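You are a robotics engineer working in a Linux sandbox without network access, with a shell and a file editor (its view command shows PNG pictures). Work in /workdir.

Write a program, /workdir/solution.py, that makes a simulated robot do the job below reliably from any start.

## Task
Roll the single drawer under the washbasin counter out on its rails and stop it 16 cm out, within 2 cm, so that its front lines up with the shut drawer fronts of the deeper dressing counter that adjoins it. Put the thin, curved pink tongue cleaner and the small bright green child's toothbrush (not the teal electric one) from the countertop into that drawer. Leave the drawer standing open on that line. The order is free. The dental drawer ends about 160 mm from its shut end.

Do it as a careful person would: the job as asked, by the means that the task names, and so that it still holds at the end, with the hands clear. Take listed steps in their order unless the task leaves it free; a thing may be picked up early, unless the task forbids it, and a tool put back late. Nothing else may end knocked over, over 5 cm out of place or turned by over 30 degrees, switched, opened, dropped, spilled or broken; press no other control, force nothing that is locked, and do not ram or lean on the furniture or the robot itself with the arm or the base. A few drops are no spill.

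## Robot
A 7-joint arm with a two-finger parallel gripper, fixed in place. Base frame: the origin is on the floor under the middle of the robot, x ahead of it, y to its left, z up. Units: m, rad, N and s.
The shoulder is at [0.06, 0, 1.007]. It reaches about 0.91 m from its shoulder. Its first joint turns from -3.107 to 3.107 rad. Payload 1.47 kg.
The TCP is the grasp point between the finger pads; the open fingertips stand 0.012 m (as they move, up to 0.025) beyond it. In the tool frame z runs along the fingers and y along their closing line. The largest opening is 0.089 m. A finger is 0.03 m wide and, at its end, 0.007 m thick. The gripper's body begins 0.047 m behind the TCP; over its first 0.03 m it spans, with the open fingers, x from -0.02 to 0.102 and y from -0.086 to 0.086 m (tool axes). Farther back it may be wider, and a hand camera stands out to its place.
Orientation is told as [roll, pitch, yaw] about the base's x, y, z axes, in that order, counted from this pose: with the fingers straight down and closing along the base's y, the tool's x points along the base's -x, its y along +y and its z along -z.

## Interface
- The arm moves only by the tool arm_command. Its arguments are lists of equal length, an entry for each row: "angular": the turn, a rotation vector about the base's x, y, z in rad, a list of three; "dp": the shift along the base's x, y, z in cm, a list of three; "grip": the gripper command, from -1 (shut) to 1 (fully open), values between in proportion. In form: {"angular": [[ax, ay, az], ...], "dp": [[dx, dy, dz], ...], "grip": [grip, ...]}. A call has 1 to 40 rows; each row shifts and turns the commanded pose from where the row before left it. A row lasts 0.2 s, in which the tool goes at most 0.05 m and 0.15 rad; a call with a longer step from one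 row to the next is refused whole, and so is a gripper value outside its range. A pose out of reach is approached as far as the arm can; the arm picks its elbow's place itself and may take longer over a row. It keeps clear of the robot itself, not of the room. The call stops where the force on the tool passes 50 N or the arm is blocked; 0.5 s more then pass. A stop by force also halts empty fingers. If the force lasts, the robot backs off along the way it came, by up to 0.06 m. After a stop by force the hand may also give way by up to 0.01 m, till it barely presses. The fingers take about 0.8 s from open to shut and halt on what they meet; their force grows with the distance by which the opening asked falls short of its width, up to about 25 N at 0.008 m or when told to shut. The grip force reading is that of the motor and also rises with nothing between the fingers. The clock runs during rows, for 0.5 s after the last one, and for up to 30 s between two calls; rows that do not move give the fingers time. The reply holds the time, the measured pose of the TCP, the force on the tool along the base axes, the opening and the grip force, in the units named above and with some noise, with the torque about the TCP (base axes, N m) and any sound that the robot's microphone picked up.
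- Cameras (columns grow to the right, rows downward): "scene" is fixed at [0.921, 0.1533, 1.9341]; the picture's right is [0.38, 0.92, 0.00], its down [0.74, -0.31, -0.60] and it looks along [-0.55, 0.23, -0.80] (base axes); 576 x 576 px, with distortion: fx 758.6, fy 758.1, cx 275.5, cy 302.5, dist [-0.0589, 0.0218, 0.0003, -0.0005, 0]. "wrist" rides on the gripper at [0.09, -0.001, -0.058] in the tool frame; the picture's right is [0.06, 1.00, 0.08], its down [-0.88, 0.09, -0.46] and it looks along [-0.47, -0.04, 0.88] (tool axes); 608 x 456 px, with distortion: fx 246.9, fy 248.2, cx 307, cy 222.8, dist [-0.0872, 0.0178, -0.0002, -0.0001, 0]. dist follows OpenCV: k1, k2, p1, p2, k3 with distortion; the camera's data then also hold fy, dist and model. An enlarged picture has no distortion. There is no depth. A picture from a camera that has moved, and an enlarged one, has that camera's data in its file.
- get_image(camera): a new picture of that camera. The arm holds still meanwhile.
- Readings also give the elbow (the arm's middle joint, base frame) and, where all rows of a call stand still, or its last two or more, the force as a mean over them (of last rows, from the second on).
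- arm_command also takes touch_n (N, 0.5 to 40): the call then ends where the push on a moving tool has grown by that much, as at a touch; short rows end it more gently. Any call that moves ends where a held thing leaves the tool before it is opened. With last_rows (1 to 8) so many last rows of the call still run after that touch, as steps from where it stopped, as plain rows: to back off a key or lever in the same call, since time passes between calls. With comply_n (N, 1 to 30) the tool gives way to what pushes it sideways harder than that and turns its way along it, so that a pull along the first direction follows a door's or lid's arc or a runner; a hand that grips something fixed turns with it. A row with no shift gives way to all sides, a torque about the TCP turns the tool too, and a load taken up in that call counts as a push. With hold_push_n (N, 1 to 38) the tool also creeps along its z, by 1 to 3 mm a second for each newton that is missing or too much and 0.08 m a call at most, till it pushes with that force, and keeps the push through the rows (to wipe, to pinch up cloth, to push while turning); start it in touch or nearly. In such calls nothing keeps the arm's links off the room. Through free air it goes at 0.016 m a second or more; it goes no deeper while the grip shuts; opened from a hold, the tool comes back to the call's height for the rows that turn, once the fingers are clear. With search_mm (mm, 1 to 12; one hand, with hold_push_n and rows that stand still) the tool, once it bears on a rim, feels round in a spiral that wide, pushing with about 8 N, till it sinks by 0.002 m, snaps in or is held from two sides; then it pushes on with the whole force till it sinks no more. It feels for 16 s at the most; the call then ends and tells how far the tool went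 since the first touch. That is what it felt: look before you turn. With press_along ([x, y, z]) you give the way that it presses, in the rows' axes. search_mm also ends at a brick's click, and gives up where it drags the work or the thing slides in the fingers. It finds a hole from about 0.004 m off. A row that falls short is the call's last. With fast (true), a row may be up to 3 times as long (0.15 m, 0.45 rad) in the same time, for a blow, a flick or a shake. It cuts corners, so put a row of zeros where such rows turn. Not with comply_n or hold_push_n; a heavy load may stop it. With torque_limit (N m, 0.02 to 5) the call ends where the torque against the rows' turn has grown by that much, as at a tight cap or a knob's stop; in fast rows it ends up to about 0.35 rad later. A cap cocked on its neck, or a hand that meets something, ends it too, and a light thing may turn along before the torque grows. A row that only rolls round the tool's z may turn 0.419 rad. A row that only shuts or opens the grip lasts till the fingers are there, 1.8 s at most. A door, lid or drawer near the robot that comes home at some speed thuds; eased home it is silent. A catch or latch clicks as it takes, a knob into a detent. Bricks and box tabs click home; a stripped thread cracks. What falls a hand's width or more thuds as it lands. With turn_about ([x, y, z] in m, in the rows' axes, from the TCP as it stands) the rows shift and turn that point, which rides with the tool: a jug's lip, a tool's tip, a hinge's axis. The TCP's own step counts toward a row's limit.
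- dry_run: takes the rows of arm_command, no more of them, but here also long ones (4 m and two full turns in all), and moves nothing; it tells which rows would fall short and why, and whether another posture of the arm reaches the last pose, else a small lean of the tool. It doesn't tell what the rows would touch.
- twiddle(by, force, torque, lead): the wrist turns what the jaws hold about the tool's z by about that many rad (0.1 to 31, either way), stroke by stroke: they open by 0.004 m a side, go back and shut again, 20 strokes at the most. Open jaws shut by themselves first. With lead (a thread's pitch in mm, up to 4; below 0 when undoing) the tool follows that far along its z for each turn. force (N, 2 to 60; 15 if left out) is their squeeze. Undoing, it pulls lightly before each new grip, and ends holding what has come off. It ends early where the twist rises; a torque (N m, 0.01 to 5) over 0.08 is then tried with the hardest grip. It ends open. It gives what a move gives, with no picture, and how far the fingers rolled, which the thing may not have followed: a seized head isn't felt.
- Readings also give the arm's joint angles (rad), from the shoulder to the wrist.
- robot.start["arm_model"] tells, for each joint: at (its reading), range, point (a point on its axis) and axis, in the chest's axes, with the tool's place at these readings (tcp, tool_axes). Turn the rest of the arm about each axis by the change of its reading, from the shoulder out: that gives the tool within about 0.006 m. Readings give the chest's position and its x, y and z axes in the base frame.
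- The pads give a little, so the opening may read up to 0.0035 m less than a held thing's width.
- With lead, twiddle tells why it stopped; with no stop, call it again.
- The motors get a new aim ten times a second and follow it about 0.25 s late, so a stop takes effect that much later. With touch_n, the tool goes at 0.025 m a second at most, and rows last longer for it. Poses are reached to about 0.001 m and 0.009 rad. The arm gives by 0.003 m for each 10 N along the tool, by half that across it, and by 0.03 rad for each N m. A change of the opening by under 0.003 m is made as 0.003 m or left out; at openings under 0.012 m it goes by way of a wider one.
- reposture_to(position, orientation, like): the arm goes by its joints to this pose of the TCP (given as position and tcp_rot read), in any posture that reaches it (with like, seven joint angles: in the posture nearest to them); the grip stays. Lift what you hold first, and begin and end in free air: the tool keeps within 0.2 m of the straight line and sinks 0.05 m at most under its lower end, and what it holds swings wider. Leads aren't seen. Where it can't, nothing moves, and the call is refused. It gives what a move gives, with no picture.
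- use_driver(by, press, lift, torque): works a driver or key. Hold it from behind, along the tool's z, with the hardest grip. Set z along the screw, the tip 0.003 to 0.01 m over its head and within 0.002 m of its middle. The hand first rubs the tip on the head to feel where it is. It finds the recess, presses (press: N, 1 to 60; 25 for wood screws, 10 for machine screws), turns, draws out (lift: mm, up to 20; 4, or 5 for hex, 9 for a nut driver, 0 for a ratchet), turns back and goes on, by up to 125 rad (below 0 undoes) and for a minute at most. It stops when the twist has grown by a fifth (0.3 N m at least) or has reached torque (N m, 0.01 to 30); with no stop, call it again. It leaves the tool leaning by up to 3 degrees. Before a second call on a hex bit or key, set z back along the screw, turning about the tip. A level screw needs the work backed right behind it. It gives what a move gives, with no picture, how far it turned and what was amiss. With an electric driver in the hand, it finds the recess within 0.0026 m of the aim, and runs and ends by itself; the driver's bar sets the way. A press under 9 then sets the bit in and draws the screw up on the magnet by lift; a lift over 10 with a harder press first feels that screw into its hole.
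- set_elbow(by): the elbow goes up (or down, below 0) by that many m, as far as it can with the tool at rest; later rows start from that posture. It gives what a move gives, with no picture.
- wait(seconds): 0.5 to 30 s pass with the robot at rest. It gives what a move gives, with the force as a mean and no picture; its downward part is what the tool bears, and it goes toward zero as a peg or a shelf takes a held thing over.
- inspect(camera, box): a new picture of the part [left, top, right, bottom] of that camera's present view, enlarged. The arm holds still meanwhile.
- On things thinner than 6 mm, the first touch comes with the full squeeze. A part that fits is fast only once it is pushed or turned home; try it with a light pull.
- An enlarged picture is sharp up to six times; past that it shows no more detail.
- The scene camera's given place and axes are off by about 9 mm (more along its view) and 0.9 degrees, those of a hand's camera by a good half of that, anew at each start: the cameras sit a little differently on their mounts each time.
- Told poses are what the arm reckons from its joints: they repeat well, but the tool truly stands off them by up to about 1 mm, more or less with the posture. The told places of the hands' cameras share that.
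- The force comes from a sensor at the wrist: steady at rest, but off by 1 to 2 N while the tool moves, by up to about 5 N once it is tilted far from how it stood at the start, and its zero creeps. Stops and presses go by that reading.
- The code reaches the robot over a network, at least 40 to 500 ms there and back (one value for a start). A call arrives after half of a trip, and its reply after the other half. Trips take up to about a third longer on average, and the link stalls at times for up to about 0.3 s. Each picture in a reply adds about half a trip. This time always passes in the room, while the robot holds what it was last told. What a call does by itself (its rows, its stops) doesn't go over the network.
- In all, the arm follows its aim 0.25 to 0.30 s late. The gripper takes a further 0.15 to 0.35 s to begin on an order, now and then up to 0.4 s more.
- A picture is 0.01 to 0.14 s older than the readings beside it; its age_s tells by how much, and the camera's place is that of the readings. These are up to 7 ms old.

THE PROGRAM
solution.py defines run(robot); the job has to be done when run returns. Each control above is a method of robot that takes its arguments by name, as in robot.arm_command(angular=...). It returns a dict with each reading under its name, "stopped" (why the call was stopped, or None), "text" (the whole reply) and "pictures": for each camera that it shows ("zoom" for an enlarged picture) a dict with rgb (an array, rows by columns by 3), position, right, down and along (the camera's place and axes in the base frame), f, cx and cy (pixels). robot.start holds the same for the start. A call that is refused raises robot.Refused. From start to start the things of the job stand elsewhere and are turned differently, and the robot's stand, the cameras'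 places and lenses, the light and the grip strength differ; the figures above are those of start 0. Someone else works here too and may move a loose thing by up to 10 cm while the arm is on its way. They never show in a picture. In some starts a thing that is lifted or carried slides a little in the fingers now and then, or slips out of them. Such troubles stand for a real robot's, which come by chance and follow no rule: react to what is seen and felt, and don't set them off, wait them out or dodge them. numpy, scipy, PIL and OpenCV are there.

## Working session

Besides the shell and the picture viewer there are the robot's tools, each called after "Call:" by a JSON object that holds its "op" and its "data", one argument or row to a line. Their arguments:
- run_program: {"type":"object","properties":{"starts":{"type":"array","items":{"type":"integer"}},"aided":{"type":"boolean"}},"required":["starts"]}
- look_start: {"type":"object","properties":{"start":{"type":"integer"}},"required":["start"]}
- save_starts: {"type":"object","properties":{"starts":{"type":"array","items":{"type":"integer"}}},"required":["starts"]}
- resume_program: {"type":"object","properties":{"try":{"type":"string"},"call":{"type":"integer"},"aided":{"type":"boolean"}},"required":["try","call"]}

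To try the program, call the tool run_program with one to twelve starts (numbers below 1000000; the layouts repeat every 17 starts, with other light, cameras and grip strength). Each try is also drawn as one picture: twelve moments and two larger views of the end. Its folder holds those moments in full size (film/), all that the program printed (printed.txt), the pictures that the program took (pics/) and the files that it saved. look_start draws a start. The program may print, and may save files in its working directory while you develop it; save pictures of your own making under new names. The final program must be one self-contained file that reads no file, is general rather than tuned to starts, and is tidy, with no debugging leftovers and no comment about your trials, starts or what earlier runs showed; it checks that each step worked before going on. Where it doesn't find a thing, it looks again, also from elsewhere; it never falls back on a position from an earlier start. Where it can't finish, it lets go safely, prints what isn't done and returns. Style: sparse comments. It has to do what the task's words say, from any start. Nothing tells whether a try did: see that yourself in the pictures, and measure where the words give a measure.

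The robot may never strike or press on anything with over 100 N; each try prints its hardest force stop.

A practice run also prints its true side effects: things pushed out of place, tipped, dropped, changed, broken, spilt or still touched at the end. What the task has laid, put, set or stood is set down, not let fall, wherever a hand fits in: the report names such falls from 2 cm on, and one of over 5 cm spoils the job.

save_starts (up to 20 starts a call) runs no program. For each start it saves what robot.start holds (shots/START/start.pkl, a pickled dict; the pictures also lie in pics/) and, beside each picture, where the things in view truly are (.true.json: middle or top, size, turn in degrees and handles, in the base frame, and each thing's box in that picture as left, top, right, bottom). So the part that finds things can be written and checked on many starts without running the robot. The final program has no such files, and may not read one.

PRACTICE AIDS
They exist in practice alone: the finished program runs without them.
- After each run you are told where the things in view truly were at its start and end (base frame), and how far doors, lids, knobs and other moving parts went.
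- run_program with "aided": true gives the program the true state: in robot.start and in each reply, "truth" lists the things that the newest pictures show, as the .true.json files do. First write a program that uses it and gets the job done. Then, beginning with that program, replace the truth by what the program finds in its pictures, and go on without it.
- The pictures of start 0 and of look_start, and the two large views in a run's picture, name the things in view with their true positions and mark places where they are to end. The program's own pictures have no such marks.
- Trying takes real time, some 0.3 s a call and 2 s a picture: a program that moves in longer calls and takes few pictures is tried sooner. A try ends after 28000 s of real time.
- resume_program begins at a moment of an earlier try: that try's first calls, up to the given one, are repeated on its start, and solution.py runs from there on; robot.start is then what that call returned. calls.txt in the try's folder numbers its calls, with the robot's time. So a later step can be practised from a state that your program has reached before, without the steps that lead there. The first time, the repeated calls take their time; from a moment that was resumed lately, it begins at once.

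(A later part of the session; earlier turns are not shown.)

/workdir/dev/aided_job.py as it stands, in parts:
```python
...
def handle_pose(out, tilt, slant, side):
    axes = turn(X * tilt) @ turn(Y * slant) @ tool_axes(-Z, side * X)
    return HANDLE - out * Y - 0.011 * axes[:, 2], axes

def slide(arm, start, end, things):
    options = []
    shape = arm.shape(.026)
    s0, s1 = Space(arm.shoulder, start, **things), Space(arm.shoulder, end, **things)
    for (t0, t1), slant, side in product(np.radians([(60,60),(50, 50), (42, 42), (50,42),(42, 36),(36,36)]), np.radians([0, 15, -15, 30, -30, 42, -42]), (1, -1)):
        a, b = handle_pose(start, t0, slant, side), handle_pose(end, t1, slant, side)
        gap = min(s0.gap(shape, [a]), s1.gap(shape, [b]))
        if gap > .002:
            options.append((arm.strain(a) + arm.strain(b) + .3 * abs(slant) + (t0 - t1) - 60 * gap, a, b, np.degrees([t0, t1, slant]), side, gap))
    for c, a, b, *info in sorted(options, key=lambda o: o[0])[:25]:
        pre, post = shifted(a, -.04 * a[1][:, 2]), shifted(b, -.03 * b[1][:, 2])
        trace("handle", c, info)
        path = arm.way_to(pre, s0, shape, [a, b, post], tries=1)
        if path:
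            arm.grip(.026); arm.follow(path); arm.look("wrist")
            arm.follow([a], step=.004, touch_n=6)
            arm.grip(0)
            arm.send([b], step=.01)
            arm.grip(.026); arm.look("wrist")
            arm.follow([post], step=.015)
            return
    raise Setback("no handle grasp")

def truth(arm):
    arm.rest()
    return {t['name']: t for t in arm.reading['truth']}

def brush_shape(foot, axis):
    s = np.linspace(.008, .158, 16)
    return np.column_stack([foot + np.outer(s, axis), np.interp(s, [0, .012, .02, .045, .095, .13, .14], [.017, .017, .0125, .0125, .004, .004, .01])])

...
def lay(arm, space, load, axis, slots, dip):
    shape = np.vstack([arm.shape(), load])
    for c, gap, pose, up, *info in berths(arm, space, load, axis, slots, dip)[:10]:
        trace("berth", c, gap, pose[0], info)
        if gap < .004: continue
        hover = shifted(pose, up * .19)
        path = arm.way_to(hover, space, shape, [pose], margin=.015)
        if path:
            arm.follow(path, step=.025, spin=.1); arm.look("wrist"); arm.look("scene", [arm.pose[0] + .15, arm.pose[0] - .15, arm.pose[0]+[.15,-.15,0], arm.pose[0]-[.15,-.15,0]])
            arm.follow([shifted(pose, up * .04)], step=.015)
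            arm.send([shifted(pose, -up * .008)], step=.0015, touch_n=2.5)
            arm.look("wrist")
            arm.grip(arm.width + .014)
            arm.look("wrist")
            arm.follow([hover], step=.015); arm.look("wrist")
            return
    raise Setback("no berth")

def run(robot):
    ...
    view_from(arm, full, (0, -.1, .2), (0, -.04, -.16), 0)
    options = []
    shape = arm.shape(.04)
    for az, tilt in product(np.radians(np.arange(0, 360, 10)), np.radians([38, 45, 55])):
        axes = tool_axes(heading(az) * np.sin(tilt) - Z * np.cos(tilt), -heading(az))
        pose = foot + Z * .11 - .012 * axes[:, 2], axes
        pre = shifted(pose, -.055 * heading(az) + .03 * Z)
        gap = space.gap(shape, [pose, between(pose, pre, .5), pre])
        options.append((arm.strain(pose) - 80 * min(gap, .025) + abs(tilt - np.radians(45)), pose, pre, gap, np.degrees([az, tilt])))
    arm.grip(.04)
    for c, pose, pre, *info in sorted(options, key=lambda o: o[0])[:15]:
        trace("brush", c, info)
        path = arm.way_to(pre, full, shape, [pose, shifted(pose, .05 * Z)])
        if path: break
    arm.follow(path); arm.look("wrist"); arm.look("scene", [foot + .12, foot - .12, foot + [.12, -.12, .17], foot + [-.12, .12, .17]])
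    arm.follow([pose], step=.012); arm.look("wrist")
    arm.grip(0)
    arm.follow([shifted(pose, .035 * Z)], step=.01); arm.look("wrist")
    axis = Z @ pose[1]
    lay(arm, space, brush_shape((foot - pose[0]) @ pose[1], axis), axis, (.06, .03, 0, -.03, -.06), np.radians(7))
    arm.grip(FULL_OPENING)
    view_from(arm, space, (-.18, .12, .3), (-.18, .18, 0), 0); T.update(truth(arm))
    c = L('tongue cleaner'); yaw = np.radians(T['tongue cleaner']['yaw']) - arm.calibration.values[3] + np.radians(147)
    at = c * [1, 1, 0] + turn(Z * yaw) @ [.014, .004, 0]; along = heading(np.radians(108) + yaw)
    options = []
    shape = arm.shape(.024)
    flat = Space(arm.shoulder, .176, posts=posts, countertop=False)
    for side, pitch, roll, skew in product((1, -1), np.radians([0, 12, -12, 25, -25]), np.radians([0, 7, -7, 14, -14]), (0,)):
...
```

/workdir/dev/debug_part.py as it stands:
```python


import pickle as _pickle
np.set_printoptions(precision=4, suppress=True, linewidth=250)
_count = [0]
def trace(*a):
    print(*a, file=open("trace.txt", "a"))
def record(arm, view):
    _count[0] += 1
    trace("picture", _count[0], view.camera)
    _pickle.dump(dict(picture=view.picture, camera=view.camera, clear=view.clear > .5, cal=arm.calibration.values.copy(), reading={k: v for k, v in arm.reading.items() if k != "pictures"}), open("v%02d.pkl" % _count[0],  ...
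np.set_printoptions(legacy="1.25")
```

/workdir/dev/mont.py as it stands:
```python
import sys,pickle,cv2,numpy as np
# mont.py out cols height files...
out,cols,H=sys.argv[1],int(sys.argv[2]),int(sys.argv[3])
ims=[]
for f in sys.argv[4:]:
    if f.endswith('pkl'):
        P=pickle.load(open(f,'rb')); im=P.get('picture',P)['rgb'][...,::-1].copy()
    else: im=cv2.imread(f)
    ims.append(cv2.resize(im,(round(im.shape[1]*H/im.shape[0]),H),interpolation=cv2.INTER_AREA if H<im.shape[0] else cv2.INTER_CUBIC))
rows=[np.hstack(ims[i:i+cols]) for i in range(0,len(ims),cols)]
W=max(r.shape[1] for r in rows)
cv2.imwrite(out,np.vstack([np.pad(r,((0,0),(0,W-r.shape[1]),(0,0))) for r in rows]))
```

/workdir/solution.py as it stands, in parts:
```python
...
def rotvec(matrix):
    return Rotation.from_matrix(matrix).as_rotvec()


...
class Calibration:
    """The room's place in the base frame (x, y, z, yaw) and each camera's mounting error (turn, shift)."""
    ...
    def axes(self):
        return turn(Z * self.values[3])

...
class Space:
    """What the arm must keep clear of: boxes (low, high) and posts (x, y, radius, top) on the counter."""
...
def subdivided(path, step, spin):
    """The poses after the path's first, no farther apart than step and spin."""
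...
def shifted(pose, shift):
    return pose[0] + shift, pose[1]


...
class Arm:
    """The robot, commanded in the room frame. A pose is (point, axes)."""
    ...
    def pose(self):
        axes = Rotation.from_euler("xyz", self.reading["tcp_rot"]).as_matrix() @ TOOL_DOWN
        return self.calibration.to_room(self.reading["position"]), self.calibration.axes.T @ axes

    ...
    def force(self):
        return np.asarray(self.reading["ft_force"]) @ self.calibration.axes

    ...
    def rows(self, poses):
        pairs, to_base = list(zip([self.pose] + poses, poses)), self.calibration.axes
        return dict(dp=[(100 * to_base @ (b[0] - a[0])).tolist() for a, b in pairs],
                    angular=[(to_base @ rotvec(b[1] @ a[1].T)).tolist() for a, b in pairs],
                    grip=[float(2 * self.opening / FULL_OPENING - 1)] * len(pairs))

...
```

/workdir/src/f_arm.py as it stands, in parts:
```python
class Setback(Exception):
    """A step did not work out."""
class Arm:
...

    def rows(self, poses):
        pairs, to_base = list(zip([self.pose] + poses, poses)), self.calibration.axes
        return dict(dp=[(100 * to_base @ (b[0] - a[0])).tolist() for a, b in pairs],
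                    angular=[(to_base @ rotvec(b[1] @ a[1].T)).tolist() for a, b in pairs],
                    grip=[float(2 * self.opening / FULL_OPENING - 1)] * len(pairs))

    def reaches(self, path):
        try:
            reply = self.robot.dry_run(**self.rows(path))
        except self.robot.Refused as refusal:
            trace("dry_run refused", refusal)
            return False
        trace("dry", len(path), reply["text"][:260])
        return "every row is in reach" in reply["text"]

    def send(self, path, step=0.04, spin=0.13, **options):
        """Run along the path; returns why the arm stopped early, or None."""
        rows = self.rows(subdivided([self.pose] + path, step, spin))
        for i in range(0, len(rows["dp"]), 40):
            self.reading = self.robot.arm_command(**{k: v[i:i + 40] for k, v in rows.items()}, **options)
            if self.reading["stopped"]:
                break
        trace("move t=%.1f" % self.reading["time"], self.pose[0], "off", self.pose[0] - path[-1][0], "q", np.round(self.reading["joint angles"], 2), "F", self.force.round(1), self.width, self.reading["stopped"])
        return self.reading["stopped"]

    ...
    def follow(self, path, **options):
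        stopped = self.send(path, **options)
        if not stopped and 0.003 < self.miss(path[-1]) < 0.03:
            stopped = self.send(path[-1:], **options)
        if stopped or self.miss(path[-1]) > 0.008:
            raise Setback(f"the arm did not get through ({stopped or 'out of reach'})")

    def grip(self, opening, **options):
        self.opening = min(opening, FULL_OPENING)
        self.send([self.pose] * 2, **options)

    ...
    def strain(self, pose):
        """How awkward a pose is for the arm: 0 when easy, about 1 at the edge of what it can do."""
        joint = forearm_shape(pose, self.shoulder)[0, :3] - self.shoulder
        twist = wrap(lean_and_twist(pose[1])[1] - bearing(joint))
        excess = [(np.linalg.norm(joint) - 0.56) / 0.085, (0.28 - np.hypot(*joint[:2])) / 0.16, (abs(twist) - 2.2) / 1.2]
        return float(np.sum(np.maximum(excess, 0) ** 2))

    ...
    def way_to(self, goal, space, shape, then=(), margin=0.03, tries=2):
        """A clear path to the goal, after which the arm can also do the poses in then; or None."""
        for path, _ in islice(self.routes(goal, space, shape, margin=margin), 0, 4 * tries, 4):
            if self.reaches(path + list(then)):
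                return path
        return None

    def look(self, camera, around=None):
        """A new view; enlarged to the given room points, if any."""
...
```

Call:
{"op": "resume_program", "data": {
  "try": "runs/007_start0",
  "call": 25,
  "aided": true
}}

```text
start 0: the program ran to its end; ended at 50 s after 9 calls; force stops 1, the hardest at 52 N; side effects: dental drawer is still touched; picture: runs/008_start0/film.png
truly, at the start (base frame, m): dental drawer middle [0.383, 0.651, 0.659], slid to 0.0 (shut 0.0, open 0.374); tongue cleaner middle [0.199, 0.633, 0.804], turned -148.0 degrees; child toothbrush middle [0.3, 0.644, 0.881], turned 64.0 degrees; toothbrush head middle [0.24, 0.772, 0.983], turned -1.0 degrees; basin cold tap middle [-0.088, 0.86, 0.846], turned to 0.0 degrees (shut 0.0, open 120.0); electric toothbrush middle [0.24, 0.772, 0.871], turned -1.0 degrees; drain lift rod middle [-0.171, 0.871, 0.874], slid to -0.0 (shut 0.0, open 0.022); green hand soap pump middle [0.092, 0.907, 0.988], slid to -0.0 (shut 0.0, open 0.013)
truly, at the end (base frame, m): dental drawer middle [0.38, 0.466, 0.659], slid to 0.1851 (shut 0.0, open 0.374); tongue cleaner middle [0.199, 0.633, 0.804], turned -148.0 degrees; child toothbrush middle [0.3, 0.644, 0.881], turned 64.0 degrees; toothpaste tube middle [0.402, 0.417, 0.645], turned 1.0 degrees; toothbrush middle [0.357, 0.418, 0.638], turned 1.0 degrees; whitening paste tube middle [0.462, 0.419, 0.645], turned 0.0 degrees; toothbrush middle [0.323, 0.418, 0.638], turned -3.0 degrees; toothbrush middle [0.29, 0.419, 0.638], turned -3.0 degrees; denture cream tube middle [0.522, 0.393, 0.643], turned 0.0 degrees; toothbrush middle [0.256, 0.419, 0.638], turned -3.0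 degrees; toothbrush middle [0.223, 0.42, 0.638], turned -3.0 degrees; sponge middle [0.497, 0.567, 0.814]; narrow cupboard door middle [0.368, 0.482, 0.354], turned to 0.0 degrees (shut 0.0, open 105.0)
truly, parts that move: dental drawer slides from 0 (shut) to 374 (open) mm: 0 at the start, 0 to 185.1 on the way, 185.1 at the end; basin cold tap turns from 0 (shut) to 120 (open) degrees: 0 at the start, 0 to 0 on the way, 0 at the end; drain lift rod slides from 0 (shut) to 22 (open) mm: -0 at the start, -0 to -0 on the way, -0 at the end; green hand soap pump slides from 0 (shut) to 13 (open) mm: -0 at the start, -0 to -0 on the way, -0 at the end; narrow cupboard door turns from 0 (shut) to 105 (open) degrees: 0 at the start, 0 to 0 on the way, 0 at the end
0.04 [-0.0019 -0.0379  0.0043] [-3.4 -0.5  5.5] 0.0083 [1.14, 0.777, -0.494, 2.29, 2.229, 1.223, -1.215] None [0.0303] .0001, 1.0]]
0.08 [-0.0016 -0.0745  0.0042] [-8.5  1.6 16.2] 0.0083 [1.108, 0.771, -0.539, 2.356, 2.178, 1.299, -1.255] None [0.067] .0002, 1.0]]
0.12 [-0.0017 -0.118   0.0044] [-14.4   2.4  30.7] 0.0083 [1.045, 0.763, -0.581, 2.417, 2.098, 1.358, -1.306] None [0.1106] .0003, 1.0]]
0.14 [ 0.0009 -0.1401  0.0033] [-14.6   2.1  37.7] 0.008 [1.033, 0.773, -0.62, 2.443, 2.075, 1.395, -1.328] None [0.1349] .0003, 1.0]]
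0.15 [ 0.0026 -0.1505  0.0023] [-12.4   2.3  43.8] 0.008 [1.011, 0.784, -0.628, 2.445, 2.051, 1.415, -1.337] None [0.1471] .0004, 1.0]]
0.16 [ 0.0035 -0.1603  0.0016] [-9.4  2.5 46.6] 0.008 [0.998, 0.784, -0.639, 2.456, 2.039, 1.421, -1.349] None [0.1581] .0004, 1.0]]
0.168 [ 0.0033 -0.1685  0.0013] [-4.9  1.8 49.2] 0.008 [0.981, 0.789, -0.646, 2.461, 2.021, 1.442, -1.363] None [0.1664] .0004, 1.0]]
0.176 [ 0.0035 -0.1734  0.0014] [-1.  -2.2  1.4] 0.008 [0.967, 0.784, -0.648, 2.464, 2.002, 1.436, -1.368] stopped in row 1: the force on the tool passed its limit at 52 N (the readings are from after the stop); the commanded pose is now the measured one [0.1719] tops so far: 1, the hardest at 52 N
stopped in row 1: the force on the tool passed its limit at 52 N (the readings are from after the stop); the commanded pose is now the measured one
0.19 [ 0.0037 -0.1867  0.0013] [5.7 2.3 2.1] 0.0083 [0.935, 0.792, -0.66, 2.471, 1.972, 1.466, -1.391] None [0.1851] 1.0]]
stops so far: 1, the hardest at 52 N
```

```bash
cd /workdir && cat > dev/exp.py <<'E'

def run(robot):
    arm = Arm.__new__(Arm); arm.robot, arm.reading, arm.calibration, arm.opening = robot, robot.start, Calibration(), 0
    arm.calibration.values[:4] = [0.379+.009*.02, 0.452, .7985, -.02]
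    p = arm.pose
    for d in [.002]*5+[.003]*5+[.01]*2:
        r = robot.arm_command(**arm.rows([shifted(arm.pose, -Y * d)])); arm.reading = r
        print(d, arm.pose[0] - p[0], rotvec(arm.pose[1]@p[1].T).round(3), arm.force.round(1), arm.width, r['gripper_force'], [t['now'] for t in r['truth'] if t['name'] == 'dental drawer'])
E
cat src/*.py dev/debug_part.py dev/exp.py > solution.py
```

```text
(no output)
```

Call:
{"op": "resume_program", "data": {
  "try": "runs/007_start0",
  "call": 25,
  "aided": true
}}

```text
start 0: the program ran to its end; ended at 51 s after 12 calls; force stops 0; side effects: none; picture: runs/009_start0/film.png
truly, at the start (base frame, m): dental drawer middle [0.383, 0.651, 0.659], slid to 0.0 (shut 0.0, open 0.374); tongue cleaner middle [0.199, 0.633, 0.804], turned -148.0 degrees; child toothbrush middle [0.3, 0.644, 0.881], turned 64.0 degrees; toothbrush head middle [0.24, 0.772, 0.983], turned -1.0 degrees; basin cold tap middle [-0.088, 0.86, 0.846], turned to 0.0 degrees (shut 0.0, open 120.0); electric toothbrush middle [0.24, 0.772, 0.871], turned -1.0 degrees; drain lift rod middle [-0.171, 0.871, 0.874], slid to -0.0 (shut 0.0, open 0.022); green hand soap pump middle [0.092, 0.907, 0.988], slid to -0.0 (shut 0.0, open 0.013)
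truly, at the end (base frame, m): dental drawer middle [0.383, 0.651, 0.659], slid to 0.0 (shut 0.0, open 0.374); tongue cleaner middle [0.199, 0.633, 0.804], turned -148.0 degrees; child toothbrush middle [0.3, 0.644, 0.881], turned 64.0 degrees; sponge middle [0.497, 0.567, 0.814]; narrow cupboard door middle [0.368, 0.482, 0.354], turned to 0.0 degrees (shut 0.0, open 105.0); rinsing cup middle [0.32, 0.733, 0.844], turned -43.0 degrees; measuring jug middle [0.706, 0.6, 0.858], turned -171.0 degrees; electric toothbrush middle [0.24, 0.772, 0.871], turned -1.0 degrees
truly, parts that move: dental drawer slides from 0 (shut) to 374 (open) mm: 0 at the start, 0 to 2.2 on the way, 0 at the end; basin cold tap turns from 0 (shut) to 120 (open) degrees: 0 at the start, 0 to 0 on the way, 0 at the end; drain lift rod slides from 0 (shut) to 22 (open) mm: -0 at the start, -0 to -0 on the way, -0 at the end; green hand soap pump slides from 0 (shut) to 13 (open) mm: -0 at the start, -0 to -0 on the way, -0 at the end; narrow cupboard door turns from 0 (shut) to 105 (open) degrees: 0 at the start, 0 to 0 on the way, 0 at the end
0.002 [ 0.     -0.0001  0.    ] [0. 0. 0.] [0.9 3.  0.2] 0.008 25.3 [0.0001]
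0.002 [ 0.     -0.0002  0.    ] [0.002 0.    0.   ] [0.9 4.6 0.3] 0.008 25.3 [0.0003]
0.002 [ 0.     -0.0005  0.    ] [0.002 0.    0.   ] [ 2.7  7.5 -0.7] 0.008 24.8 [0.0006]
0.002 [ 0.     -0.0007  0.    ] [0.004 0.    0.   ] [ 2.6  9.8 -1.5] 0.008 24.8 [0.0008]
0.002 [ 0.    -0.001  0.   ] [0.007 0.    0.   ] [ 3.2 12.7 -2.8] 0.008 25.1 [0.0011]
0.003 [-0.0003 -0.0016  0.0001] [0.009 0.    0.002] [ 5.2 17.2 -5.2] 0.008 24.8 [0.0016]
0.003 [-0.0003 -0.003   0.0006] [0.012 0.    0.003] [ 5.7 18.4 -4.9] 0.008 24.7 [0.0018]
0.003 [-0.0007 -0.0043  0.0014] [0.016 0.001 0.005] [ 5.1 19.5 -3.6] 0.008 24.7 [0.0019]
0.003 [-0.0015 -0.0067  0.0024] [0.02  0.001 0.005] [ 4.6 20.6 -7.6] 0.0083 25.0 [0.0021]
0.003 [-0.0016 -0.008   0.0034] [0.021 0.002 0.007] [ 3.8 21.2 -6.6] 0.0083 25.5 [0.0022]
0.01 [ 0.0004 -0.0347  0.0011] [ 0.002  0.005 -0.005] [ 0.2 -0.7 -0.1] 0.0 17.4 [0.0]
0.01 [ 0.0002 -0.0445  0.0009] [ 0.002  0.005 -0.003] [ 0.4 -1.  -0.2] 0.0 17.7 [0.0]
```

```bash
cd /workdir && python3 - <<'E'
s=open('src/f_arm.py').read()
s=s.replace('''    def rows(self, poses):
        pairs, to_base = list(zip([self.pose] + poses, poses)), self.calibration.axes''','''    def rows(self, start, poses):
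        pairs, to_base = list(zip([start] + poses, poses)), self.calibration.axes''')
s=s.replace("dry_run(**self.rows(path))","dry_run(**self.rows(self.pose, path))")
s=s.replace('''    def send(self, path, step=0.04, spin=0.13, **options):
        """Run along the path; returns why the arm stopped early, or None."""
        rows = self.rows(subdivided([self.pose] + path, step, spin))''','''    def send(self, path, step=0.04, spin=0.13, start=None, **options):
        """Run along the path; returns why the arm stopped early, or None. Under load, start is the pose last asked."""
        start = start or self.pose
        rows = self.rows(start, subdivided([start] + path, step, spin))''')
s=s.replace('''self.width, self.reading["stopped"])''','''self.width, self.reading["stopped"], {k: v for k, v in self.reading.items() if k not in self.robot.start and "allow" not in k} or "")''')
open('src/f_arm.py','w').write(s)
s=open('dev/aided_job.py').read()
i,j=s.index('def slide('),s.index('def truth(')
s=s[:i]+'''def slide(arm, start, end, things):
    options = []
    shape = arm.shape(.022)
    s0, s1 = Space(arm.shoulder, start, **things), Space(arm.shoulder, end, **things)
    tilts = [(50, 50), (50, 43), (50, 36)] if start < .05 else [(50, 50), (43, 43), (36, 36)]
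    for (t0, t1), slant, side in product(np.radians(tilts), np.radians([0, 15, -15, 30, -30, 42, -42]), (1, -1)):
        a, b = handle_pose(start, t0, slant, side), handle_pose(end, t1, slant, side)
        gap = min(s0.gap(shape, [a]), s1.gap(shape, [b]))
        if gap > .002:
            options.append((arm.strain(a) + arm.strain(b) + .3 * abs(slant) + (t0 - t1) - 60 * gap, a, b, np.degrees([t0, t1, slant]), side, gap))
    for c, a, b, *info in sorted(options, key=lambda o: o[0])[:35]:
        pre, post = shifted(a, -.06 * a[1][:, 2]), shifted(b, -.03 * b[1][:, 2])
        trace("handle", c, info)
        loose = shifted(a, -.05 * Y) if start < .05 else a
        path = arm.way_to(pre, s0, shape, [a, loose, b, post], tries=1, margin=.02)
        if path:
            arm.opening = .022; arm.follow(path); arm.look("wrist")
            arm.follow([a], step=.004, touch_n=6)
            arm.grip(0)
            if start < .05:
                arm.send([shifted(a, -.003 * Z - .005 * Y), shifted(a, -.005 * Z - .035 * Y), loose], start=a, step=.005)
            arm.send([b], step=.01, start=loose)
            arm.look("scene")
            trace("drawer", truth(arm)["dental drawer"]["now"])
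            arm.grip(.022); arm.look("wrist")
            arm.follow([post], step=.015)
            return
    raise Setback("no handle grasp")

'''+s[j:]
s=s.replace("HANDLE - out * Y - 0.011 * axes[:, 2]","HANDLE - out * Y - (0.009 + .006 * abs(slant)) * axes[:, 2]")
s=s.replace("arm.follow([shifted(pose, up * .04)], step=.015)","arm.follow([shifted(pose, up * .04)], step=.005, touch_n=6)")
s=s.replace("abs(tilt - np.radians(45))","abs(tilt - np.radians(55))").replace("np.radians(7))","np.radians(9))")
s=s.replace("def run(robot):","def run(robot):\n    try: run2(robot)\n    except Setback as e: print('SETBACK', e)\n\ndef run2(robot):")
open('dev/aided_job.py','w').write(s)
E
cat src/*.py dev/debug_part.py dev/aided_job.py > solution.py; python3 -c "import solution"
```

```text
(no output)
```

Call:
{"op": "run_program", "data": {
  "starts": [0,5,12,16],
  "aided": true
}}

```text
start 0: the program ran to its end; ended at 70 s after 45 calls; force stops 0; side effects: kid brush is still touched; picture: runs/010_start0/film.png
truly, at the start (base frame, m): dental drawer middle [0.383, 0.651, 0.659], slid to 0.0 (shut 0.0, open 0.374); tongue cleaner middle [0.199, 0.633, 0.804], turned -148.0 degrees; child toothbrush middle [0.3, 0.644, 0.881], turned 64.0 degrees; toothbrush head middle [0.24, 0.772, 0.983], turned -1.0 degrees; basin cold tap middle [-0.088, 0.86, 0.846], turned to 0.0 degrees (shut 0.0, open 120.0); electric toothbrush middle [0.24, 0.772, 0.871], turned -1.0 degrees; drain lift rod middle [-0.171, 0.871, 0.874], slid to -0.0 (shut 0.0, open 0.022); green hand soap pump middle [0.092, 0.907, 0.988], slid to -0.0 (shut 0.0, open 0.013)
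truly, at the end (base frame, m): dental drawer middle [0.38, 0.48, 0.659], slid to 0.171 (shut 0.0, open 0.374); tongue cleaner middle [0.199, 0.633, 0.804], turned -148.0 degrees; child toothbrush middle [0.3, 0.644, 0.918], turned 64.0 degrees; teal toothbrush button middle [0.24, 0.758, 0.914], slid to -0.0 (shut 0.0, open 0.002); rinsing cup middle [0.32, 0.733, 0.844], turned -43.0 degrees; toothbrush head middle [0.24, 0.772, 0.983], turned -1.0 degrees; electric toothbrush middle [0.24, 0.772, 0.871], turned -1.0 degrees; sponge middle [0.497, 0.567, 0.814]; toothbrush charger middle [0.312, 0.881, 0.812], turned -1.0 degrees; mouthwash cap middle [0.521, 0.817, 0.976], turned -1.0 degrees; mouthwash bottle middle [0.521, 0.817, 0.891], turned -1.0 degrees; green hand soap pump middle [0.092, 0.907, 0.988], slid to -0.0 (shut 0.0, open 0.013); toothbrush charger cord middle [0.414, 0.96, 0.855]; hand soap pump bottle middle [0.094, 0.919, 0.881], turned -11.0 degrees; toothbrush middle [0.291, 0.433, 0.638], turned -3.0 degrees; toothbrush middle [0.323, 0.432, 0.638], turned -3.0 degrees
truly, parts that move: dental drawer slides from 0 (shut) to 374 (open) mm: 0 at the start, 0 to 171 on the way, 171 at the end; basin cold tap turns from 0 (shut) to 120 (open) degrees: 0 at the start, 0 to 0 on the way, 0 at the end; drain lift rod slides from 0 (shut) to 22 (open) mm: -0 at the start, -0 to -0 on the way, -0 at the end; green hand soap pump slides from 0 (shut) to 13 (open) mm: -0 at the start, -0 to -0 on the way, -0 at the end; teal toothbrush button slides from 0 (shut) to 2 (open) mm: -0 at the start, -0 to -0 on the way, -0 at the end; narrow cupboard door turns from 0 (shut) to 105 (open) degrees: 0 at the start, 0 to 0 on the way, 0 at the end
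SETBACK no berth

start 5: the program ran to its end; ended at 32 s after 29 calls; force stops 0; side effects: none; picture: runs/010_start5/film.png
truly, at the start (base frame, m): dental drawer middle [0.032, -0.654, 0.665], slid to 0.0 (shut 0.0, open 0.374); tongue cleaner middle [0.214, -0.623, 0.811], turned 36.0 degrees; child toothbrush middle [0.072, -0.801, 0.887], turned -86.0 degrees; toothbrush head middle [0.183, -0.765, 0.989], turned -177.0 degrees; teal toothbrush button middle [0.182, -0.751, 0.92], slid to -0.0 (shut 0.0, open 0.002); rinsing cup middle [0.099, -0.709, 0.852], turned 160.0 degrees; electric toothbrush middle [0.183, -0.765, 0.877], turned -177.0 degrees; sponge middle [-0.087, -0.579, 0.821]; mouthwash cap middle [-0.094, -0.829, 0.982], turned -177.0 degrees; green hand soap pump middle [0.34, -0.889, 0.995], slid to -0.0 (shut 0.0, open 0.013); mouthwash bottle middle [-0.094, -0.829, 0.897], turned -177.0 degrees
truly, at the end (base frame, m): dental drawer middle [0.032, -0.654, 0.665], slid to 0.0 (shut 0.0, open 0.374); tongue cleaner middle [0.214, -0.623, 0.811], turned 36.0 degrees; child toothbrush middle [0.072, -0.801, 0.887], turned -86.0 degrees; sponge middle [-0.087, -0.579, 0.821]; rinsing cup middle [0.099, -0.709, 0.852], turned 160.0 degrees; narrow cupboard door middle [0.035, -0.485, 0.36], turned to 0.0 degrees (shut 0.0, open 105.0); measuring jug middle [-0.294, -0.626, 0.865], turned 13.0 degrees; electric toothbrush middle [0.183, -0.765, 0.877], turned -177.0 degrees; teal toothbrush button middle [0.182, -0.751, 0.92], slid to -0.0 (shut 0.0, open 0.002); mouthwash bottle middle [-0.094, -0.829, 0.897], turned -177.0 degrees
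truly, parts that move: dental drawer slides from 0 (shut) to 374 (open) mm: 0 at the start, 0 to 0 on the way, 0 at the end; teal toothbrush button slides from 0 (shut) to 2 (open) mm: -0 at the start, -0 to -0 on the way, -0 at the end; green hand soap pump slides from 0 (shut) to 13 (open) mm: -0 at the start, -0 to -0 on the way, -0 at the end; facial steamer switch turns from -11 (shut) to 11 (open) degrees: -11 at the start, -11 to -11 on the way, -11 at the end; narrow cupboard door turns from 0 (shut) to 105 (open) degrees: 0 at the start, 0 to 0 on the way, 0 at the end
SETBACK the arm did not get through (stopped in row 14: the arm was blocked; the commanded pose is now the measured one)

start 12: the program ran to its end; ended at 64 s after 44 calls; force stops 0; side effects: kid brush is still touched; picture: runs/010_start12/film.png
truly, at the start (base frame, m): dental drawer middle [0.485, 0.578, 0.656], slid to 0.0 (shut 0.0, open 0.374); tongue cleaner middle [0.3, 0.575, 0.802], turned -153.0 degrees; child toothbrush middle [0.397, 0.724, 0.878], turned -169.0 degrees
truly, at the end (base frame, m): dental drawer middle [0.467, 0.406, 0.656], slid to 0.173 (shut 0.0, open 0.374); tongue cleaner middle [0.3, 0.575, 0.802], turned -153.0 degrees; child toothbrush middle [0.398, 0.722, 0.914], turned -170.0 degrees; teal toothbrush button middle [0.309, 0.728, 0.911], slid to -0.0 (shut 0.0, open 0.002); toothbrush head middle [0.306, 0.741, 0.98], turned 11.0 degrees; electric toothbrush middle [0.306, 0.741, 0.868], turned 11.0 degrees; rinsing cup middle [0.448, 0.604, 0.846], turned -42.0 degrees; toothbrush charger middle [0.433, 0.813, 0.809], turned -6.0 degrees; green hand soap pump middle [0.216, 0.857, 0.986], slid to -0.0 (shut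 0.0, open 0.013); mouthwash cap middle [0.636, 0.732, 0.973], turned -6.0 degrees; toothbrush charger cord middle [0.541, 0.883, 0.852]; hand soap pump bottle middle [0.22, 0.87, 0.878], turned -16.0 degrees; mouthwash bottle middle [0.636, 0.732, 0.888], turned -6.0 degrees; outlet reset button middle [0.357, 0.953, 1.074], slid to -0.0 (shut 0.0, open 0.002); toothbrush charger plug middle [0.575, 0.927, 1.016], turned -6.0 degrees; outlet test button middle [0.357, 0.953, 1.096], slid to -0.0 (shut 0.0, open 0.002)
truly, parts that move: dental drawer slides from 0 (shut) to 374 (open) mm: 0 at the start, 0 to 173 on the way, 173 at the end; teal toothbrush button slides from 0 (shut) to 2 (open) mm: -0 at the start, -0 to -0 on the way, -0 at the end; green hand soap pump slides from 0 (shut) to 13 (open) mm: -0 at the start, -0 to -0 on the way, -0 at the end; outlet test button slides from 0 (shut) to 2 (open) mm: -0 at the start, -0 to -0 on the way, -0 at the end; outlet reset button slides from 0 (shut) to 2 (open) mm: -0 at the start, -0 to -0 on the way, -0 at the end; narrow cupboard door turns from 0 (shut) to 105 (open) degrees: 0 at the start, 0 to 0 on the way, 0 at the end
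SETBACK no berth

start 16: the program ran to its end; ended at 141 s after 102 calls; force stops 0; side effects: none; picture: runs/010_start16/film.png
truly, at the start (base frame, m): dental drawer middle [0.359, 0.623, 0.651], slid to 0.0 (shut 0.0, open 0.374); tongue cleaner middle [0.225, 0.749, 0.797], turned 163.0 degrees; child toothbrush middle [0.493, 0.625, 0.874], turned -140.0 degrees; measuring jug middle [0.534, 0.346, 0.851], turned 140.0 degrees; cleaning tablet middle [0.62, 0.19, 0.799], turned -50.0 degrees; cleaning tablet middle [0.641, 0.166, 0.799], turned -50.0 degrees; cleaning tablet middle [0.642, 0.209, 0.799], turned -50.0 degrees; tablet dish middle [0.653, 0.197, 0.8], turned -50.0 degrees; cleaning tablet middle [0.663, 0.185, 0.799], turned -50.0 degrees; cleaning tablet middle [0.665, 0.228, 0.799], turned -50.0 degrees
truly, at the end (base frame, m): dental drawer middle [0.236, 0.518, 0.651], slid to 0.1616 (shut 0.0, open 0.374); tongue cleaner middle [0.119, 0.534, 0.645], turned -11.0 degrees; child toothbrush middle [0.195, 0.448, 0.659], turned 125.0 degrees; toothpaste tube middle [0.215, 0.469, 0.637], turned -48.0 degrees; sponge middle [0.371, 0.482, 0.807]; whitening paste tube middle [0.255, 0.426, 0.636], turned -49.0 degrees; denture cream tube middle [0.276, 0.364, 0.636], turned -49.0 degrees; toothbrush middle [0.185, 0.504, 0.63], turned -47.0 degrees; toothbrush middle [0.162, 0.53, 0.63], turned -52.0 degrees; toothbrush middle [0.142, 0.555, 0.63], turned -51.0 degrees; toothbrush middle [0.12, 0.58, 0.63], turned -52.0 degrees; toothbrush middle [0.098, 0.606, 0.63], turned -51.0 degrees; rinsing cup middle [0.399, 0.655, 0.841], turned -54.0 degrees; measuring jug middle [0.534, 0.346, 0.851], turned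 140.0 degrees
truly, parts that move: dental drawer slides from 0 (shut) to 374 (open) mm: 0 at the start, 0 to 174 on the way, 161.6 at the end; teal toothbrush button slides from 0 (shut) to 2 (open) mm: -0 at the start, -0 to -0 on the way, -0 at the end; green hand soap pump slides from 0 (shut) to 13 (open) mm: -0 at the start, -0 to -0 on the way, -0 at the end; narrow cupboard door turns from 0 (shut) to 105 (open) degrees: 0 at the start, 0 to 0 on the way, 0 at the end; facial steamer switch turns from -11 (shut) to 11 (open) degrees: -11 at the start, -11 to -11 on the way, -11 at the end; cotton drawer slides from 0 (shut) to 425 (open) mm: 0 at the start, 0 to 0 on the way, 0 at the end; sixth floss lid turns from 0 (shut) to 120 (open) degrees: -0 at the start, -0 to -0 on the way, -0 at the end; fifth floss lid turns from 0 (shut) to 120 (open) degrees: -0 at the start, -0 to -0 on the way, -0 at the end
```

```bash
cd /workdir && grep -A30 berth runs/010_start0/trace.txt | cut -c1-260 | head -14; echo; grep -A40 -m1 handle runs/010_start5/trace.txt | cut -c1-300 | tail -14; echo; grep -A100 -m1 berth runs/010_start16/trace.txt | grep -v "^dry\|^pict" | cut -c1-200 | head -24; python3 dev/mont.py my/a.png 3 330 runs/010_start16/v{16,17,18,20,21}.pkl $(ls runs/010_start16/v*.pkl | tail -1)
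```

```text
berth -0.37375851985206665 0.003737585198520667 [ 0.0281 -0.055  -0.1195] [-1, 8.0, 0.06]
berth -0.3437585198520666 0.003737585198520667 [-0.0019 -0.055  -0.1195] [-1, 8.0, 0.03]
berth -0.31375851985206665 0.003737585198520667 [-0.0319 -0.055  -0.1195] [-1, 8.0, 0]
berth -0.29567813539760535 0.0029567813539760537 [ 0.0281 -0.045  -0.1201] [-1, 14.0, 0.06]
berth -0.2837585198520667 0.003737585198520667 [-0.0619 -0.055  -0.1195] [-1, 8.0, -0.03]
berth -0.27416523875933185 0.003737585198520667 [ 0.0619 -0.055  -0.1195] [1, 8.0, 0.03]
berth -0.2656781353976053 0.0029567813539760537 [-0.0019 -0.045  -0.1201] [-1, 14.0, 0.03]
berth -0.25857435826317143 0.003737585198520667 [ 0.0319 -0.055  -0.1195] [1, 8.0, 0]
berth -0.25640833751734116 0.003452390123589208 [ 0.0919 -0.055  -0.1195] [1, 8.0, 0.06]
berth -0.2422840584261223 0.003737585198520667 [ 0.0019 -0.055  -0.1195] [1, 8.0, -0.03]

dry 8 would fall short: row 4, 5, 6, 7, 8 (row 4: joint 5 at its end (1 is at the shoulder); short by 0.059 m and 0.559 rad; another posture of the arm reaches the last pose)
handle 0.34853493723990725 [array([50., 50., 30.]), 1, 0.004181640937647307]
dry 5 would fall short: row 4, 5 (row 4: the arm would meet the robot's body; short by 0.095 m and 0.0 rad; another posture of the arm reaches the last pose)
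handle 0.3986405776739905 [array([50., 43.,  0.]), 1, 0.005952030741633557]
dry 5 would fall short: row 1, 2, 3, 4, 5 (row 1: the arm would meet the robot's body; short by 0.184 m and 0.401 rad; no clear posture reaches the last pose from here; it does with the tool turned by [0.175, 0.14, -0.122] rad about the base axes)
handle 0.3986405776739905 [array([50., 43.,  0.]), -1, 0.005952030741633557]
dry 8 would fall short: row 4, 5, 6, 7, 8 (row 4: joint 5 at its end (1 is at the shoulder); short by 0.059 m and 0.559 rad; no clear posture reaches the last pose from here; it does with the tool turned by [0.262, 0.017, 0.0] rad about the base axes)
handle 0.4280927062196228 [array([50., 43., 30.]), 1, 0.004150681596620576]
dry 5 would fall short: row 4 (row 4: the arm would meet the robot's body; short by 0.064 m and 0.052 rad; another posture of the arm reaches the last pose)
handle 0.5093642735916036 [array([50., 36., 30.]), 1, 0.003938414106402027]
dry 5 every row is in reach
move t=28.8 [ 0.0363 -0.0574 -0.0778] off [ 0.0003 -0.0005 -0.001 ] q [-2.55  0.9   0.12  2.34 -1.52 -0.89  1.85] F [-0.2 -0.2 -0.3] 0.0216 None 
picture 6 wrist
move t=32.4 [ 0.0132 -0.0279 -0.1037] off [ 0.0071 -0.0108  0.0065] q [-2.49  1.    0.17  2.29 -1.39 -0.85  1.78] F [0.  0.2 0.1] 0.0216 stopped in row 14: the arm was blocked; the commanded pose is now the measured one {'the forearm leant on something, up to 27 N': '', 'stops so far': 1, 'stopped i

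berth -0.49364984536167233 0.005189018681923736 [ 0.0281 -0.055  -0.1195] [-1, 8.0, 0.06]
berth -0.4889018681923736 0.005189018681923736 [ 0.0619 -0.055  -0.1195] [1, 8.0, 0.03]
move t=66.7 [ 0.0612 -0.0824  0.0672] off [-0.0007 -0.0009 -0.0014] q [-0.61  1.07  1.63  2.59 -1.19  0.7  -0.41] F [-0.1  0.2 -0.2] 0.0071 None 
move t=73.5 [ 0.0617 -0.0589 -0.0792] off [-0.0002  0.0017  0.0007] q [-0.28  1.17  1.09  2.4  -1.68  0.49 -0.24] F [0.  0.  0.3] 0.0071 None 
move t=79.2 [ 0.0611 -0.0553 -0.1145] off [-0.0009 -0.0014  0.0129] q [-0.22  1.24  1.    2.33 -1.79  0.47 -0.2 ] F [0.3 0.2 0.1] 0.0071 stopped in row 26: the force on the tool changed by as much as 
move t=80.8 [ 0.0609 -0.0553 -0.1144] off [-0.0001 -0.      0.0001] q [-0.22  1.24  1.    2.34 -1.8   0.47 -0.18] F [ 0.2  0.1 -0.1] 0.0207 None {'mean force': [0.15, -0.07, -0.01]}
move t=84.1 [ 0.0625 -0.0827  0.0689] off [ 0.0006 -0.0013  0.0003] q [-0.62  1.05  1.64  2.59 -1.17  0.7  -0.43] F [-0.2  0.1  0.2] 0.0207 None 
move t=86.1 [ 0.0625 -0.0824  0.0689] off [0.     0.0004 0.    ] q [-0.62  1.05  1.64  2.59 -1.17  0.7  -0.43] F [-0.3 -0.   0.3] 0.0888 None {'mean force': [-0.11, 0.19, 0.31]}
move t=88.4 [-0.1615  0.1012  0.2019] off [0.0008 0.001  0.0012] q [ 0.43  0.74  1.22  1.73 -1.3   0.64  0.75] F [0.7 0.5 0. ] 0.0888 None 
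move t=91.7 [-0.1624  0.1007  0.2009] off [0.     0.     0.0001] q [ 0.43  0.75  1.22  1.73 -1.3   0.64  0.75] F [0.3 0.1 0.7] 0.0237 None {'mean force': [0.24, -0.1, 0.54]}
cleaner -0.9844805215123262 [0.04, 1, array([-25.,   0.])]
move t=93.2 [-0.158   0.1523  0.0747] off [0.0005 0.0004 0.0005] q [ 0.78  1.01  0.98  1.33 -1.22  0.96  0.96] F [-0.7  0.4  0.5] 0.0237 None 
move t=94.7 [-0.1655  0.1716  0.0368] off [-0.0007 -0.0004 -0.0001] q [ 0.84  1.11  0.92  1.22 -1.25  0.91  0.95] F [0.  0.  0.6] 0.0237 None 
move t=97.4 [-0.1641  0.1719  0.0292] off [ 0.0007 -0.0001  0.0063] q [ 0.84  1.12  0.91  1.23 -1.25  0.9   0.95] F [ 0.2 -0.1  1.1] 0.0237 stopped in row 11: the force on the tool changed by as much 
move t=98.2 [-0.1642  0.172   0.0305] off [-0.0001  0.0001  0.0001] q [ 0.84  1.12  0.91  1.22 -1.25  0.9   0.95] F [-0.1  0.2  0.3] 0.0237 None 
move t=100.0 [-0.1641  0.1721  0.0305] off [0.0001 0.0002 0.    ] q [ 0.84  1.12  0.91  1.22 -1.25  0.9   0.95] F [-0.1  0.2  0.4] 0.0044 None {'mean force': [0.06, 0.23, 0.33]}
move t=101.7 [-0.1644  0.1717  0.0707] off [-0.0003 -0.0004  0.0002] q [ 0.84  1.06  0.94  1.22 -1.2   0.96  0.91] F [-0.1  0.1 -0.1] 0.0044 None 
berth -0.6651678642528547 0.006651678642528547 [-0.0643 -0.045  -0.1312] [-1, 14.0, -0.08]
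move t=105.4 [-0.0651 -0.091   0.0524] off [-0.0008  0.     -0.0008] q [-0.05  0.78  1.4   2.42 -1.41  0.46  0.06] F [0.  0.4 0. ] 0.0044 None 
move t=112.3 [-0.0655 -0.054  -0.0919] off [-0.0012  0.0006  0.0005] q [ 0.26  1.09  0.97  2.17 -1.94  0.42  0.32] F [0.3 0.2 0.2] 0.0044 None 
move t=115.9 [-0.0657 -0.05   -0.1088] off [-0.0014 -0.007   0.0301] q [ 0.28  1.14  0.94  2.13 -1.98  0.42  0.33] F [0.3 0.2 0.3] 0.0044 stopped in row 15: the force on the tool changed by as much as
move t=117.4 [-0.0658 -0.0499 -0.1088] off [-0.      0.0001  0.    ] q [ 0.28  1.14  0.94  2.13 -1.98  0.42  0.33] F [ 0.3  0.2 -0.1] 0.0179 None {'mean force': [0.23, -0.07, 0.03]}
move t=120.6 [-0.0633 -0.0903  0.0531] off [ 0.001   0.0007 -0.0001] q [-0.05  0.74  1.4   2.43 -1.4   0.43  0.06] F [0.1 0.1 0.1] 0.0179 None 
handle -0.2878949706441084 [array([36., 36.,  0.]), -1, 0.00605758193106673]
```

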